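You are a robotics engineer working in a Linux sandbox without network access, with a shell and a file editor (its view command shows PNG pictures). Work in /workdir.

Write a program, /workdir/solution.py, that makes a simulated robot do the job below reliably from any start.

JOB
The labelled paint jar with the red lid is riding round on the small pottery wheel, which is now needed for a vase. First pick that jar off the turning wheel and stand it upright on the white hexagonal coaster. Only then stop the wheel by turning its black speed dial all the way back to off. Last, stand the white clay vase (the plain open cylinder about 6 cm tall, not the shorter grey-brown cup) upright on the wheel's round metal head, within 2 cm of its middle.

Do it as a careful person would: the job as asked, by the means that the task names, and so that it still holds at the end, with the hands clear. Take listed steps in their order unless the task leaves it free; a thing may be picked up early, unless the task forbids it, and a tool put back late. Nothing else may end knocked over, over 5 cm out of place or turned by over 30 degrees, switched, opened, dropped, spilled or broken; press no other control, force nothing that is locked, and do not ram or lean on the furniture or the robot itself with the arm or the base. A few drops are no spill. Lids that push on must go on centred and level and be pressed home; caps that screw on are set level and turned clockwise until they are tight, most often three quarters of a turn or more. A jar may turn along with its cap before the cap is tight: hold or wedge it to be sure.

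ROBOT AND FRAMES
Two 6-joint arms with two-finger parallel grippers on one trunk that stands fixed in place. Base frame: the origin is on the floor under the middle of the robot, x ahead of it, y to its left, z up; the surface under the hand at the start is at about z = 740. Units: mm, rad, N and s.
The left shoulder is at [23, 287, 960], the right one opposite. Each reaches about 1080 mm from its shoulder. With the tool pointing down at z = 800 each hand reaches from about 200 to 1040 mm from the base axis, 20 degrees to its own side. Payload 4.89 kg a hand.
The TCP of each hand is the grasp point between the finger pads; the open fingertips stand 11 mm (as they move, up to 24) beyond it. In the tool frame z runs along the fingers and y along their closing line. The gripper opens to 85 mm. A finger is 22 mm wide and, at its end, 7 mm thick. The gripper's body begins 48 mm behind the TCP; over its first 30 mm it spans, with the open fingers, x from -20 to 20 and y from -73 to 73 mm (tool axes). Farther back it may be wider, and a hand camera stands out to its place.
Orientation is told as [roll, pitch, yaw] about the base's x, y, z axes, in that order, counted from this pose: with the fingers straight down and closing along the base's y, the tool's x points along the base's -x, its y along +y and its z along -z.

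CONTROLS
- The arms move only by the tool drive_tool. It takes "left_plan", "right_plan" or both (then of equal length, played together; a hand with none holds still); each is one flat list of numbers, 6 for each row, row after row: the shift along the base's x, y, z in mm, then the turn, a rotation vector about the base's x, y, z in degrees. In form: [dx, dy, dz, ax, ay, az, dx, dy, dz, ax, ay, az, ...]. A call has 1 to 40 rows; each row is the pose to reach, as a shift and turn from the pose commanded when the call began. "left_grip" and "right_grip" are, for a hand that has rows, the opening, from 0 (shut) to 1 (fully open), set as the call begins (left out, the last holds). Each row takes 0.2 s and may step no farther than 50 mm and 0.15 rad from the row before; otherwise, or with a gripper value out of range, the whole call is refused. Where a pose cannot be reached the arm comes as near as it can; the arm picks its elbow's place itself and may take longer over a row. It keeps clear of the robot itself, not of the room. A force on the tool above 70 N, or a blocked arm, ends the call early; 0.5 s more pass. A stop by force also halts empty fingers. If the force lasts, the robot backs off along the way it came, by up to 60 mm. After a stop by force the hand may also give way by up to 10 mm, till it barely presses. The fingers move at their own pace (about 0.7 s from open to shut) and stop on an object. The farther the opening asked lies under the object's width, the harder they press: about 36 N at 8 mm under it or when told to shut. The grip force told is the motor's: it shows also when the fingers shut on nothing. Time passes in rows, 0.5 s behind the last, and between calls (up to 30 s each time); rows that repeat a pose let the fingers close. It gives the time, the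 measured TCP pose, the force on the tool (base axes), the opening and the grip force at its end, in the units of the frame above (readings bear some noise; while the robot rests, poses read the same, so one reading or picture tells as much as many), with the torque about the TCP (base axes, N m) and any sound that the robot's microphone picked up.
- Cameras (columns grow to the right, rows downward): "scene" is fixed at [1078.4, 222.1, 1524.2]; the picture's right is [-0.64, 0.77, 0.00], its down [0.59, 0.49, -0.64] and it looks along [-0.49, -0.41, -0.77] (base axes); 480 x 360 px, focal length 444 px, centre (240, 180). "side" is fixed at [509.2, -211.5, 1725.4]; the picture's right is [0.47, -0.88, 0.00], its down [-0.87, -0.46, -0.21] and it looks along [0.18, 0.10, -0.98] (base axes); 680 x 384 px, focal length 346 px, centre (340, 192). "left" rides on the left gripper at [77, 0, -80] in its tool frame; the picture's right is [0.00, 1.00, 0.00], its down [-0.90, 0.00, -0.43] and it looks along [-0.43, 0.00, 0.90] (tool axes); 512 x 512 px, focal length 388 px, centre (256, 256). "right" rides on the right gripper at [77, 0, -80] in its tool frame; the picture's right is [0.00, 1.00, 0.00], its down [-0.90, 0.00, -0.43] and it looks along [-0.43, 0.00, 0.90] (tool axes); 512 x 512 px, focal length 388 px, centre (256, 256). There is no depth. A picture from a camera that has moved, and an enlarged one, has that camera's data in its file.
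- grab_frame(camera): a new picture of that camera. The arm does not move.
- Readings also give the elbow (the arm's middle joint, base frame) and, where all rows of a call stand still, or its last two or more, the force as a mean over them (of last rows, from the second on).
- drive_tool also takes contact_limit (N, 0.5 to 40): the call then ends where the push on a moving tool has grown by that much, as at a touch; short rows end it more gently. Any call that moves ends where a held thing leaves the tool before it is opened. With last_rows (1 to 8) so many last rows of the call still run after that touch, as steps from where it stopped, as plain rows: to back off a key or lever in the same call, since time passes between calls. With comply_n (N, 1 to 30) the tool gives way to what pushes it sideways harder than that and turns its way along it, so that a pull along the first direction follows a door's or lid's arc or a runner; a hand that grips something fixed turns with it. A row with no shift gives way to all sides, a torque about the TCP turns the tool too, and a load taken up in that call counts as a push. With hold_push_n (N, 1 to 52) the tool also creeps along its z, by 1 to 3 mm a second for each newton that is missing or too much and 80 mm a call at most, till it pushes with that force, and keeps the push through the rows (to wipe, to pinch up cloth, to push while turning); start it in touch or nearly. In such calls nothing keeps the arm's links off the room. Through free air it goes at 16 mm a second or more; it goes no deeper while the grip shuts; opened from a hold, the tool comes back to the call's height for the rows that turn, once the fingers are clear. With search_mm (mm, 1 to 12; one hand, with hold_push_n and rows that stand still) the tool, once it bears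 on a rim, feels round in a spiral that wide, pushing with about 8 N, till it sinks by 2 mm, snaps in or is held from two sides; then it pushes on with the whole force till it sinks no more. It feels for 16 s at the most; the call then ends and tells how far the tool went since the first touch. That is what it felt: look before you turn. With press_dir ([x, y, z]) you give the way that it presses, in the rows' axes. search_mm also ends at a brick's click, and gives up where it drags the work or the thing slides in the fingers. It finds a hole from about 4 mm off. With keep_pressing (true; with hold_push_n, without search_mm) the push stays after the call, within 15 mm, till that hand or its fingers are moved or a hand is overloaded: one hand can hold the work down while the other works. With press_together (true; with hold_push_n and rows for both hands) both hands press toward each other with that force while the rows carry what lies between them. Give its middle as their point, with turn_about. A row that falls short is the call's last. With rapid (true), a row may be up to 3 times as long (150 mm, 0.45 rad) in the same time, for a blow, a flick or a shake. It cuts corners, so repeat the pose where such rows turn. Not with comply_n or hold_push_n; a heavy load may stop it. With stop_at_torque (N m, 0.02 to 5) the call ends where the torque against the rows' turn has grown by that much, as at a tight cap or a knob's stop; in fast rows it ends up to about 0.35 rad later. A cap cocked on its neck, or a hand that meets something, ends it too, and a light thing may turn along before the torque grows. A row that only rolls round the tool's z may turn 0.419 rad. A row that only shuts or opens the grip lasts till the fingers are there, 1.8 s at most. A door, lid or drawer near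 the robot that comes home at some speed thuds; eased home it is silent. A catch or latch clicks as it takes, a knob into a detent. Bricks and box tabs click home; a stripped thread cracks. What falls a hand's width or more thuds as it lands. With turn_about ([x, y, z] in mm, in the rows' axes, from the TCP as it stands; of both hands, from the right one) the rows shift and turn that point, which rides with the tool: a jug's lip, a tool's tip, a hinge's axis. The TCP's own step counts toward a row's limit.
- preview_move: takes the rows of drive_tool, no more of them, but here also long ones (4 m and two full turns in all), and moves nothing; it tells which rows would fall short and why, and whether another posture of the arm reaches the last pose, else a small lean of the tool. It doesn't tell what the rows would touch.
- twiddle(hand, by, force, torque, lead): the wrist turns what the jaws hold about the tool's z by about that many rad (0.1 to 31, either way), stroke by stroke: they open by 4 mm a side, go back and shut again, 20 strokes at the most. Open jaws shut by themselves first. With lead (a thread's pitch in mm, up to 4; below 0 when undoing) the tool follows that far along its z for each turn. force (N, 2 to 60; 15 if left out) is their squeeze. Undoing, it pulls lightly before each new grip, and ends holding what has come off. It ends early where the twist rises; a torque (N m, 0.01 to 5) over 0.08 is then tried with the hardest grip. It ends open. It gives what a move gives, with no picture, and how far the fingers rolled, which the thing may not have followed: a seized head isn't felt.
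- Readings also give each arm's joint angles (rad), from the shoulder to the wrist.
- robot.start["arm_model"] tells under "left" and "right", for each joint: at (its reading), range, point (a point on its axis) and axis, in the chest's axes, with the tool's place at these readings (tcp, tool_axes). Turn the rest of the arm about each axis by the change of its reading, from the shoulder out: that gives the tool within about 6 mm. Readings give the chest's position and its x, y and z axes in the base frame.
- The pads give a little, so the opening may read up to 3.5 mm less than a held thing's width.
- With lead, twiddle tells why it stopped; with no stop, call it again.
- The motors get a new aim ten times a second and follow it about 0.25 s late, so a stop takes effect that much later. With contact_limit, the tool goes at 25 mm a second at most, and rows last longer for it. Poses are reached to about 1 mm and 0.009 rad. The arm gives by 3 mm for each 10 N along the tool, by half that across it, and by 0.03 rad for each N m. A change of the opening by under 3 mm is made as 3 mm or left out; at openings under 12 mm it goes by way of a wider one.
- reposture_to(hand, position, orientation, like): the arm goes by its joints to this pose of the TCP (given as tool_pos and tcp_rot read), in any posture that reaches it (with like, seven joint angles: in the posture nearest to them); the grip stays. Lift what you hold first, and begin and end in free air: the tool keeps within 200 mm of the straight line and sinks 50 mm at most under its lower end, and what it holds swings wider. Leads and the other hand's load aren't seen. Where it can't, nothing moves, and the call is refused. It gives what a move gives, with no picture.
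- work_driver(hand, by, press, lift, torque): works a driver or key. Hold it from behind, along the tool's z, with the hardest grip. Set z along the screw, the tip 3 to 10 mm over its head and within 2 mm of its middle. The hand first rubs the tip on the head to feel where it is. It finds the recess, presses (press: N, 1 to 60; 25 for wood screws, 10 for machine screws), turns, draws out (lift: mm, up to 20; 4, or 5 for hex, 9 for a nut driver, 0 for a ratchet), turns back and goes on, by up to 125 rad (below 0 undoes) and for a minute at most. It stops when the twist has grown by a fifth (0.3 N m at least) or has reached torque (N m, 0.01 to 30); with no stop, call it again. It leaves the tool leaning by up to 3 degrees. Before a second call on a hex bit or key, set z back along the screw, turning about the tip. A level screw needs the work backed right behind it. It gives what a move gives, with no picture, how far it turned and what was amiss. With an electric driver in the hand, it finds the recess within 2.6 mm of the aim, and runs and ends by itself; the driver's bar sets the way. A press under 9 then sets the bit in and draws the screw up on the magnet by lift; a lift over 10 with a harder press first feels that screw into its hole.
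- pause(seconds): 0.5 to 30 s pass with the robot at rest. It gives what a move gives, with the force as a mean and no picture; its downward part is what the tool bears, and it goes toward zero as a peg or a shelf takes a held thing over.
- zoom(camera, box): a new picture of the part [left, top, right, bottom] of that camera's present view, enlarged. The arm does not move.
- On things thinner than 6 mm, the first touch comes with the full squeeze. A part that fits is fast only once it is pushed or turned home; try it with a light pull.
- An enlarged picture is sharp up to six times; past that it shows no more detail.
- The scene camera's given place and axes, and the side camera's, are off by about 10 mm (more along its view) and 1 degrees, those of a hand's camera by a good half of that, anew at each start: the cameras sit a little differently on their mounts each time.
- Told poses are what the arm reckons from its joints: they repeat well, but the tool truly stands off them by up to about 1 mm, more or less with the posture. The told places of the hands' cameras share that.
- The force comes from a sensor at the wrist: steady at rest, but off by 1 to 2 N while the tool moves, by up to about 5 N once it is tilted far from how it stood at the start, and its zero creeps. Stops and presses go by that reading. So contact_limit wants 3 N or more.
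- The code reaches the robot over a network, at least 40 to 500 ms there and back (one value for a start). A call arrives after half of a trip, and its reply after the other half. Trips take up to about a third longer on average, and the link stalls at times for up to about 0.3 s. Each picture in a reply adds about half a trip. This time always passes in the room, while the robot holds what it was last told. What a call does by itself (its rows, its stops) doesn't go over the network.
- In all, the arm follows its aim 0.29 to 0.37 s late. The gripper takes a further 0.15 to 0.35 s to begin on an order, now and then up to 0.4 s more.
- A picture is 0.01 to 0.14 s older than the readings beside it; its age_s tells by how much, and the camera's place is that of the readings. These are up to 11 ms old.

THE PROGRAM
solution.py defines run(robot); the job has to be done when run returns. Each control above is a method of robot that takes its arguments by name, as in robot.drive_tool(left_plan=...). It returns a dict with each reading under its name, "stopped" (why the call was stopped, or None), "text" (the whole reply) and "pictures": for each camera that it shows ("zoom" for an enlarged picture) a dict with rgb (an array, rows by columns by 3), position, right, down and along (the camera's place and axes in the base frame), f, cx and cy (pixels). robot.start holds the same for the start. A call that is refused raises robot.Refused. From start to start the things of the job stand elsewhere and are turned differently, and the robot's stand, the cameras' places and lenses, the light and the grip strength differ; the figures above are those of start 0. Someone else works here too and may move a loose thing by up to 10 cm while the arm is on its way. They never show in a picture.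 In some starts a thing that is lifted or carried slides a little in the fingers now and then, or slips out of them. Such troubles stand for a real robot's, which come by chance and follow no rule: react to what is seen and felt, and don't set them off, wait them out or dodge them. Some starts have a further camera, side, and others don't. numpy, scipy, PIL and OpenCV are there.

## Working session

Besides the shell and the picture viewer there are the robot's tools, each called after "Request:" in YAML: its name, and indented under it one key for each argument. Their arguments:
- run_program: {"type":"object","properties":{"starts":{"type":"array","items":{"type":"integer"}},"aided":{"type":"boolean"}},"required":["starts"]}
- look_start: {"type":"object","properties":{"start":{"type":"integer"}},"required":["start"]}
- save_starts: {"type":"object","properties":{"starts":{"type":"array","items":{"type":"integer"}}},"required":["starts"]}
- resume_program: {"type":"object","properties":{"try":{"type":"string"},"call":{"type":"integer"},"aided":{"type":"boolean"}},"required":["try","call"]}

Start 0 reads:
time_s: 0.0
left_tool_pos: [540.9, 146.6, 1071.7]
left_tcp_rot: [0.0, 0.0, -0.002]
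left_ft_force: [0.0, 0.0, 0.0]
left_torque: [0.0, 0.0, 0.0]
left_opening: 85.3
left_grip_force: 0.0
left_joint angles: [0.272, 0.12, 0.0, 1.627, 1.745, 1.571, 0.272]
left_elbow: [107.1, 399.9, 1382.0]
right_tool_pos: [615.4, -342.8, 1077.4]
right_tcp_rot: [0.0, 0.0, 0.0]
right_ft_force: [0.0, 0.0, 0.0]
right_torque: [0.0, 0.0, 0.0]
right_opening: 85.3
right_grip_force: 0.0
right_joint angles: [-0.103, 0.134, 0.0, 1.595, 1.73, 1.571, -0.105]
right_elbow: [118.0, -419.1, 1381.0]
chest position: [0.0, 0.0, 960.0]
chest axes: [[1.0, 0.0002, 0.0], [-0.0002, 1.0, 0.0], [0.0, 0.0, 1.0]]
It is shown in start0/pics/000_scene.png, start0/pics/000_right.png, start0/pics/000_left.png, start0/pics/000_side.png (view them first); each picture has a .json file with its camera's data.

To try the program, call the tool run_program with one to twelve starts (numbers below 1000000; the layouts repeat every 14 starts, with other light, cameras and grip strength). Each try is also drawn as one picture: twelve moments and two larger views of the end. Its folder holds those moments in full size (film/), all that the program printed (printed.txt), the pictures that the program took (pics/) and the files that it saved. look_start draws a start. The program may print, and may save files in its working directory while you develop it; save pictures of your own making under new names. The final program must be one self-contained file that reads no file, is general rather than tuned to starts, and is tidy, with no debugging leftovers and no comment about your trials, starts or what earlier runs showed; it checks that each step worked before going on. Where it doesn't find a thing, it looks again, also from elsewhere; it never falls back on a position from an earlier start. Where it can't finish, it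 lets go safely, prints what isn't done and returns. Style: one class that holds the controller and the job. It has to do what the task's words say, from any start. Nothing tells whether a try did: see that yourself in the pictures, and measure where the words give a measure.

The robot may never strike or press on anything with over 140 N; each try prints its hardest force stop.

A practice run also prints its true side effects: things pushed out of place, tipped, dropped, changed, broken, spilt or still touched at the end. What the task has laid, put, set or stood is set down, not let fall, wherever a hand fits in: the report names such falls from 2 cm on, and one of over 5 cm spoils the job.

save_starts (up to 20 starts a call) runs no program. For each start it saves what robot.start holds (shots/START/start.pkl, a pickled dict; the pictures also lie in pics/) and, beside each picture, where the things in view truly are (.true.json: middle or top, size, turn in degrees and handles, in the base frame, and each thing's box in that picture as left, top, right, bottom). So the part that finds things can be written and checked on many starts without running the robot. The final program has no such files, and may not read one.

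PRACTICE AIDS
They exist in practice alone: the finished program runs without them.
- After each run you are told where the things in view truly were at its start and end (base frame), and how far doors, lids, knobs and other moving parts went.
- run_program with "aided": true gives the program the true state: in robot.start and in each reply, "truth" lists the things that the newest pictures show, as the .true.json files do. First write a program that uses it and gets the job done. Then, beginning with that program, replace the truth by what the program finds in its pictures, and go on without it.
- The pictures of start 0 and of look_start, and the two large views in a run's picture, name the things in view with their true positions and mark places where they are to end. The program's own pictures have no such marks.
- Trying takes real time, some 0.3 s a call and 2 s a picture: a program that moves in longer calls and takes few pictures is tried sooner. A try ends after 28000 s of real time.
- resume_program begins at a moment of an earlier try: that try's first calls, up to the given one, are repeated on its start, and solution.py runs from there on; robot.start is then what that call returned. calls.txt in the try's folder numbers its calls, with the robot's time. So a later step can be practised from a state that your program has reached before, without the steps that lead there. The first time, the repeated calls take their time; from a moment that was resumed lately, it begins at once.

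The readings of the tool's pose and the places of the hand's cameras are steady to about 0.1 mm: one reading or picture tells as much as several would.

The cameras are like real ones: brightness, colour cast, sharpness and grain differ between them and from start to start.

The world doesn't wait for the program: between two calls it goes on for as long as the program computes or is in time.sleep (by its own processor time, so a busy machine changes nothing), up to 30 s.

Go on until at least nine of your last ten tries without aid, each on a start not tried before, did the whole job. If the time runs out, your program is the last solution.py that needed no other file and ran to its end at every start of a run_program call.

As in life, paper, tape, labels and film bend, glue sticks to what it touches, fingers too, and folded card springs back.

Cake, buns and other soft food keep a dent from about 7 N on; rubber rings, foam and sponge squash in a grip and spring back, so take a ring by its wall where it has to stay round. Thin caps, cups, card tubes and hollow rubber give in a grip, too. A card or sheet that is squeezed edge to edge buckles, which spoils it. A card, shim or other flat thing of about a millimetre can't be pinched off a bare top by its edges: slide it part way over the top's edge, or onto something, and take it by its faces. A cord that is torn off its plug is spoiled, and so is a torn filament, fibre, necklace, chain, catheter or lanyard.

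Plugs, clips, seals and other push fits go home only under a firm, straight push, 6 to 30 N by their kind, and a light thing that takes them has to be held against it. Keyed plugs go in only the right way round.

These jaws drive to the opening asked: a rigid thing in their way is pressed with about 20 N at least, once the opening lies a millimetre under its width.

```bash
cd /workdir; ls -laR . | head -50; cat start0/pics/*.json; nproc; python3 -c "import cv2, scipy, numpy; print(cv2.__version__, scipy.__version__, numpy.__version__)"
```

```text
.:
total 16
drwxr-xr-x  4 agent agent 4096 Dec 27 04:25 .
drwxr-xr-x 22 root  root  4096 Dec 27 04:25 ..
drwxr-xr-x  2 agent agent 4096 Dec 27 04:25 pics
drwxr-xr-x  3 agent agent 4096 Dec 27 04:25 start0

./pics:
total 8
drwxr-xr-x 2 agent agent 4096 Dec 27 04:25 .
drwxr-xr-x 4 agent agent 4096 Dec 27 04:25 ..

./start0:
total 12
drwxr-xr-x 3 agent agent 4096 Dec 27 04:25 .
drwxr-xr-x 4 agent agent 4096 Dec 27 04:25 ..
drwxr-xr-x 2 agent agent 4096 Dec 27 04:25 pics

./start0/pics:
total 1540
drwxr-xr-x 2 agent agent   4096 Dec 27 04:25 .
drwxr-xr-x 3 agent agent   4096 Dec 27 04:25 ..
-rw-r--r-- 1 agent agent    194 Jan  1  1970 000_left.json
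-rw-r--r-- 1 agent agent 376903 Jan  1  1970 000_left.png
-rw-r--r-- 1 agent agent    196 Jan  1  1970 000_right.json
-rw-r--r-- 1 agent agent 432951 Jan  1  1970 000_right.png
-rw-r--r-- 1 agent agent    195 Jan  1  1970 000_scene.json
-rw-r--r-- 1 agent agent 292882 Jan  1  1970 000_scene.png
-rw-r--r-- 1 agent agent    197 Jan  1  1970 000_side.json
-rw-r--r-- 1 agent agent 442217 Jan  1  1970 000_side.png
{"position": [463.5, 147.8, 1151.4], "right": [0.0014, 1.0, -0.0003], "down": [0.9031, -0.0011, 0.4294], "along": [0.4294, -0.0009, -0.9032], "f": 388.1, "cx": 256.0, "cy": 256.0, "age_s": 0.04}{"position": [539.2, -343.2, 1156.7], "right": [-0.0004, 1.0, -0.0005], "down": [0.9027, 0.0006, 0.4302], "along": [0.4302, -0.0003, -0.9027], "f": 388.1, "cx": 256.0, "cy": 256.0, "age_s": 0.039}{"position": [1078.4, 222.1, 1524.2], "right": [-0.6368, 0.771, 0.0], "down": [0.5922, 0.4891, -0.6404], "along": [-0.4938, -0.4078, -0.768], "f": 444.3, "cx": 240.0, "cy": 180.0, "age_s": 0.047}{"position": [509.2, -211.5, 1725.4], "right": [0.4669, -0.8843, 0.0], "down": [-0.8651, -0.4568, -0.2071], "along": [0.1832, 0.0967, -0.9783], "f": 345.6, "cx": 340.0, "cy": 192.0, "age_s": 0.024}2
4.12.0 1.16.1 2.3.5
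```

View /workdir/start0/pics/000_scene.png

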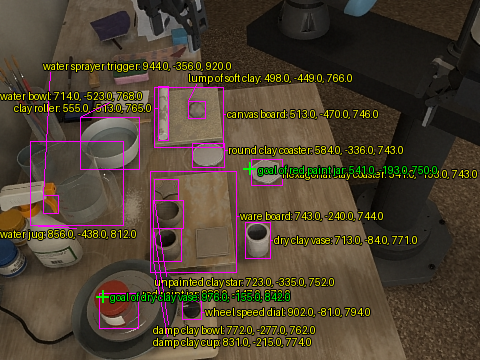

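View /workdir/start0/pics/000_right.png

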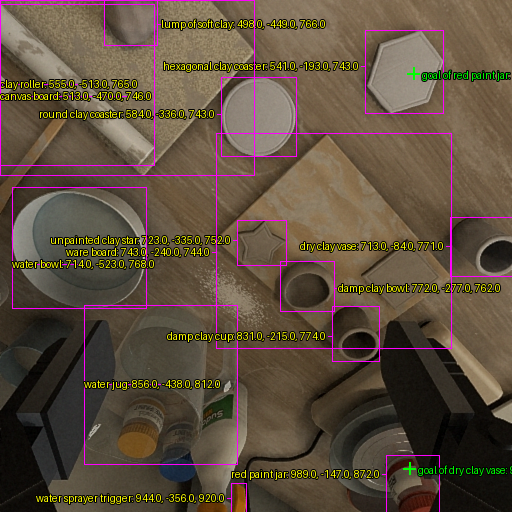

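View /workdir/start0/pics/000_left.png

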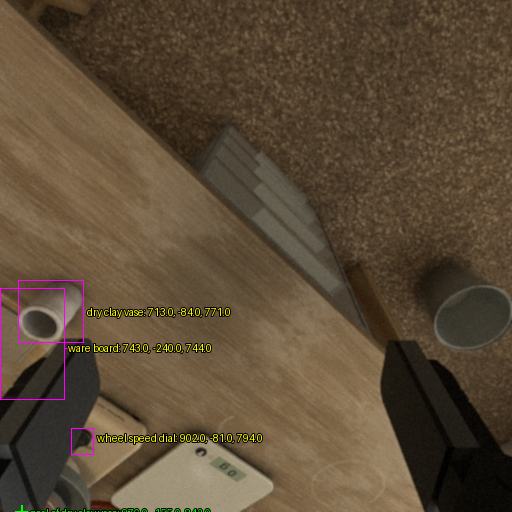

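View /workdir/start0/pics/000_side.png

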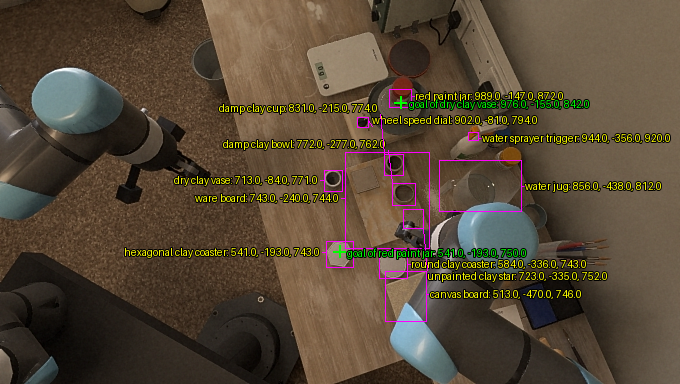

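Request:
save_starts:
  starts: [0,1,2,3,4,5,6,7,8,9,10,11,12,13,14,15,16,17,18,19]

```text
shots/0: start.pkl, pics/000_scene.true.json, pics/000_right.true.json, pics/000_left.true.json, pics/000_side.true.json
shots/1: start.pkl, pics/000_scene.true.json, pics/000_right.true.json, pics/000_left.true.json, pics/000_side.true.json
shots/2: start.pkl, pics/000_scene.true.json, pics/000_right.true.json, pics/000_left.true.json, pics/000_side.true.json
shots/3: start.pkl, pics/000_scene.true.json, pics/000_right.true.json, pics/000_left.true.json, pics/000_side.true.json
shots/4: start.pkl, pics/000_scene.true.json, pics/000_right.true.json, pics/000_left.true.json, pics/000_side.true.json
shots/5: start.pkl, pics/000_scene.true.json, pics/000_right.true.json, pics/000_left.true.json, pics/000_side.true.json
shots/6: start.pkl, pics/000_scene.true.json, pics/000_right.true.json, pics/000_left.true.json, pics/000_side.true.json
shots/7: start.pkl, pics/000_scene.true.json, pics/000_right.true.json, pics/000_left.true.json, pics/000_side.true.json
shots/8: start.pkl, pics/000_scene.true.json, pics/000_right.true.json, pics/000_left.true.json, pics/000_side.true.json
shots/9: start.pkl, pics/000_scene.true.json, pics/000_right.true.json, pics/000_left.true.json, pics/000_side.true.json
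shots/10: start.pkl, pics/000_scene.true.json, pics/000_right.true.json, pics/000_left.true.json, pics/000_side.true.json
shots/11: start.pkl, pics/000_scene.true.json, pics/000_right.true.json, pics/000_left.true.json, pics/000_side.true.json
shots/12: start.pkl, pics/000_scene.true.json, pics/000_right.true.json, pics/000_left.true.json, pics/000_side.true.json
shots/13: start.pkl, pics/000_scene.true.json, pics/000_right.true.json, pics/000_left.true.json, pics/000_side.true.json
shots/14: start.pkl, pics/000_scene.true.json, pics/000_right.true.json, pics/000_left.true.json, pics/000_side.true.json
shots/15: start.pkl, pics/000_scene.true.json, pics/000_right.true.json, pics/000_left.true.json, pics/000_side.true.json
shots/16: start.pkl, pics/000_scene.true.json, pics/000_right.true.json, pics/000_left.true.json, pics/000_side.true.json
shots/17: start.pkl, pics/000_scene.true.json, pics/000_right.true.json, pics/000_left.true.json, pics/000_side.true.json
shots/18: start.pkl, pics/000_scene.true.json, pics/000_right.true.json, pics/000_left.true.json, pics/000_side.true.json
shots/19: start.pkl, pics/000_scene.true.json, pics/000_right.true.json, pics/000_left.true.json, pics/000_side.true.json
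```

```bash
cd /workdir; ls shots/0 shots/0/pics; cat shots/0/pics/000_scene.true.json; echo; python3 -c "
import pickle
s=pickle.load(open('shots/0/start.pkl','rb'))
for k,v in s.items():
    if k=='pictures':
        for c,p in v.items(): print(c,{kk:(vv.shape if kk=='rgb' else vv) for kk,vv in p.items()})
    else: print(k,repr(v))
"
```

```text
shots/0:
pics
start.pkl

shots/0/pics:
000_left.json
000_left.png
000_left.true.json
000_right.json
000_right.png
000_right.true.json
000_scene.json
000_scene.png
000_scene.true.json
000_side.json
000_side.png
000_side.true.json
{"time_s": 0.0, "things": [{"name": "red paint jar", "centre": [989.0, -147.0, 872.0], "size": [54.0, 54.0, 60.0], "yaw": 35.0, "tilt": 0, "foot_top_z": [842.0, 902.0], "box": [99, 293, 138, 328]}, {"name": "hexagonal clay coaster", "centre": [541.0, -193.0, 743.0], "size": [76.0, 67.0, 7.0], "yaw": -72.0, "tilt": 0, "foot_top_z": [740.0, 747.0], "box": [251, 159, 282, 185]}, {"name": "wheel speed dial", "centre": [902.0, -81.0, 794.0], "handles": [[902.0, -81.0, 799.0]], "moves": "turns", "axis": [0.0, 0.0, -1.0], "pivot": [902.0, -81.0, 786.0], "now": 60.0, "shut_open": [0.0, 120.0], "box": [182, 301, 201, 319]}, {"name": "dry clay vase", "centre": [713.0, -84.0, 771.0], "size": [48.0, 47.0, 63.0], "yaw": -99.0, "tilt": 0, "foot_top_z": [740.0, 803.0], "box": [245, 222, 270, 258]}, {"name": "top of the wheel head", "top": [976.0, -155.0, 842.0], "size": [80.0, 80.0], "yaw": 45.0}, {"name": "round clay coaster", "centre": [584.0, -336.0, 743.0], "size": [76.0, 77.0, 7.0], "yaw": -135.0, "tilt": 0, "foot_top_z": [740.0, 747.0], "box": [192, 143, 224, 167]}, {"name": "unpainted clay star", "centre": [723.0, -335.0, 752.0], "size": [57.0, 54.0, 7.0], "yaw": -135.0, "tilt": 0, "foot_top_z": [749.0, 756.0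], "box": [154, 179, 178, 200]}, {"name": "lump of soft clay", "centre": [498.0, -449.0, 766.0], "corners": [[518.0, -457.0, 763.0], [509.0, -433.0, 762.0], [483.0, -433.0, 763.0], [486.0, -467.0, 763.0]], "top_z": 784.0, "box": [188, 101, 205, 118]}, {"name": "damp clay bowl", "centre": [772.0, -277.0, 762.0], "size": [63.0, 64.0, 26.0], "yaw": -135.0, "tilt": 0, "foot_top_z": [749.0, 775.0], "box": [153, 200, 183, 228]}, {"name": "clay roller", "centre": [555.0, -513.0, 765.0], "size": [180.0, 26.0, 26.0], "yaw": -135.0, "tilt": 0, "foot_top_z": [752.0, 778.0], "box": [158, 86, 168, 140]}, {"name": "water sprayer trigger", "centre": [944.0, -356.0, 920.0], "handles": [[939.0, -352.0, 915.0]], "moves": "turns", "axis": [-0.71, -0.71, 0.0], "pivot": [947.0, -359.0, 943.0], "now": -0.0, "shut_open": [0.0, 20.0], "box": [43, 195, 58, 213]}, {"name": "canvas board", "centre": [513.0, -470.0, 746.0], "size": [200.0, 170.0, 12.0], "yaw": -135.0, "tilt": 0, "foot_top_z": [740.0, 752.0], "box": [154, 87, 223, 147]}, {"name": "ware board", "centre": [743.0, -240.0, 744.0], "size": [240.0, 170.0, 9.0], "yaw": -135.0, "tilt": 0, "foot_top_z": [740.0, 749.0], "box": [150, 171, 236, 272]}, {"name": "water jug", "centre": [856.0, -438.0, 812.0], "size": [173.0, 120.0, 145.0], "yaw": 115.0, "tilt": 0, "foot_top_z": [740.0, 885.0], "handles": [[822.0, -365.0, 820.0]], "box": [30, 141, 123, 225]}, {"name": "water bowl", "centre": [714.0, -523.0, 768.0], "size": [136.0, 133.0, 56.0], "yaw": -135.0, "tilt": 0, "foot_top_z": [740.0, 796.0], "box": [80, 117, 139, 169]}, {"name": "damp clay cup", "centre": [831.0, -215.0, 774.0], "size": [50.0, 49.0, 51.0], "yaw": -135.0, "tilt": 0, "foot_top_z": [749.0, 800.0], "box": [153, 228, 181, 261]}]}
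stopped None
text 'time_s: 0.0\nleft_tool_pos: [540.9, 146.6, 1071.7]\nleft_tcp_rot: [0.0, 0.0, -0.002]\nleft_ft_force: [0.0, 0.0, 0.0]\nleft_torque: [0.0, 0.0, 0.0]\nleft_opening: 85.3\nleft_grip_force: 0.0\nleft_joint angles: [0.272, 0.12, 0.0, 1.627, 1.745, 1.571, 0.272]\nleft_elbow: [107.1, 399.9, 1382.0]\nright_tool_pos: [615.4, -342.8, 1077.4]\nright_tcp_rot: [0.0, 0.0, 0.0]\nright_ft_force: [0.0, 0.0, 0.0]\nright_torque: [0.0, 0.0, 0.0]\nright_opening: 85.3\nright_grip_force: 0.0\nright_joint angles: [-0.103, 0.134, 0.0, 1.595, 1.73, 1.571, -0.105]\nright_elbow: [118.0, -419.1, 1381.0]\nchest position: [0.0, 0.0, 960.0]\nchest axes: [[1.0, 0.0002, 0.0], [-0.0002, 1.0, 0.0], [0.0, 0.0, 1.0]]'
time_s 0.0
left_tool_pos [540.9, 146.6, 1071.7]
left_tcp_rot [0.0, 0.0, -0.002]
left_ft_force [0.0, 0.0, 0.0]
left_torque [0.0, 0.0, 0.0]
left_opening 85.3
left_grip_force 0.0
left_joint angles [0.272, 0.12, 0.0, 1.627, 1.745, 1.571, 0.272]
left_elbow [107.1, 399.9, 1382.0]
right_tool_pos [615.4, -342.8, 1077.4]
right_tcp_rot [0.0, 0.0, 0.0]
right_ft_force [0.0, 0.0, 0.0]
right_torque [0.0, 0.0, 0.0]
right_opening 85.3
right_grip_force 0.0
right_joint angles [-0.103, 0.134, 0.0, 1.595, 1.73, 1.571, -0.105]
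right_elbow [118.0, -419.1, 1381.0]
chest position [0.0, 0.0, 960.0]
chest axes [[1.0, 0.0002, 0.0], [-0.0002, 1.0, 0.0], [0.0, 0.0, 1.0]]
scene {'position': array([1078.4,  222.1, 1524.2]), 'right': array([-0.6368,  0.771 ,  0.    ]), 'down': array([ 0.5922,  0.4891, -0.6404]), 'along': array([-0.4938, -0.4078, -0.768 ]), 'f': 444.3, 'cx': 240.0, 'cy': 180.0, 'age_s': 0.047, 'rgb': (360, 480, 3)}
right {'position': array([ 539.2, -343.2, 1156.7]), 'right': array([-4.e-04,  1.e+00, -5.e-04]), 'down': array([9.027e-01, 6.000e-04, 4.302e-01]), 'along': array([ 4.302e-01, -3.000e-04, -9.027e-01]), 'f': 388.1, 'cx': 256.0, 'cy': 256.0, 'age_s': 0.039, 'rgb': (512, 512, 3)}
left {'position': array([ 463.5,  147.8, 1151.4]), 'right': array([ 1.4e-03,  1.0e+00, -3.0e-04]), 'down': array([ 0.9031, -0.0011,  0.4294]), 'along': array([ 4.294e-01, -9.000e-04, -9.032e-01]), 'f': 388.1, 'cx': 256.0, 'cy': 256.0, 'age_s': 0.04, 'rgb': (512, 512, 3)}
side {'position': array([ 509.2, -211.5, 1725.4]), 'right': array([ 0.4669, -0.8843,  0.    ]), 'down': array([-0.8651, -0.4568, -0.2071]), 'along': array([ 0.1832,  0.0967, -0.9783]), 'f': 345.6, 'cx': 340.0, 'cy': 192.0, 'age_s': 0.024, 'rgb': (384, 680, 3)}
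arm_model {'left': {'at': [0.27262, 0.11973, 0.0, 1.62595, 1.7455, 1.57132, 0.27157], 'range': [[-2.96706, 2.96706], [-1.65806, 1.95477], [0.0, 0.0], [0.03491, 2.86234], [-1.15192, 4.76475], [-2.96706, 2.96706], [-3.05433, 3.05433]], 'point': [[60.0, 420.0, 0.0], [22.8, 287.1, 0.0], [22.8, 287.1, 0.0], [107.0, 399.6, 422.0], [478.8, 295.6, 353.7], [444.6, 173.3, 353.7], [540.9, 146.4, 253.7]], 'axis': [[0.0, 0.0, -1.0], [0.2693, 0.963, 0.0], [0.0, 0.0, 0.0], [0.2693, 0.963, 0.0], [-0.2693, -0.963, 0.0], [0.963, -0.2693, -0.0003], [0.0002, -0.0007, 1.0]], 'slides': [False, False, False, False, False, False, False], 'tcp': [540.8, 146.5, 111.6], 'tool_axes': [[-1.0, 0.0012, 0.0002], [0.0012, 1.0, 0.0007], [-0.0002, 0.0007, -1.0]]}, 'right': {'at': [-0.10367, 0.13456, 0.0, 1.59453, 1.72962, 1.57045, -0.10402], 'range': [[-2.96706, 2.96706], [-1.65806, 1.95477], [0.0, 0.0], [0.03491, 2.86234], [-1.15192, 4.76475], [-2.96706, 2.96706], [-3.05433, 3.05433]], 'point': [[60.0, -420.0, 0.0], [74.3, -282.7, 0.0], [74.3, -282.7, 0.0], [117.4, -418.9, 421.2], [502.5, -459.0, 359.4], [515.6, -332.7, 359.4], [615.1, -343.0, 259.4]], 'axis': [[0.0, 0.0, 1.0], [0.1036, 0.9946, 0.0], [0.0, 0.0, 0.0], [0.1036, 0.9946, 0.0], [-0.1036, -0.9946, 0.0], [-0.9946, 0.1036, -0.0006], [0.0006, 0.0003, -1.0]], 'slides': [False, False, False, False, False, False, False], 'tcp': [615.2, -343.0, 117.4], 'tool_axes': [[-1.0, -0.0003, -0.0006], [-0.0003, 1.0, 0.0003], [0.0006, 0.0003, -1.0]]}}
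```

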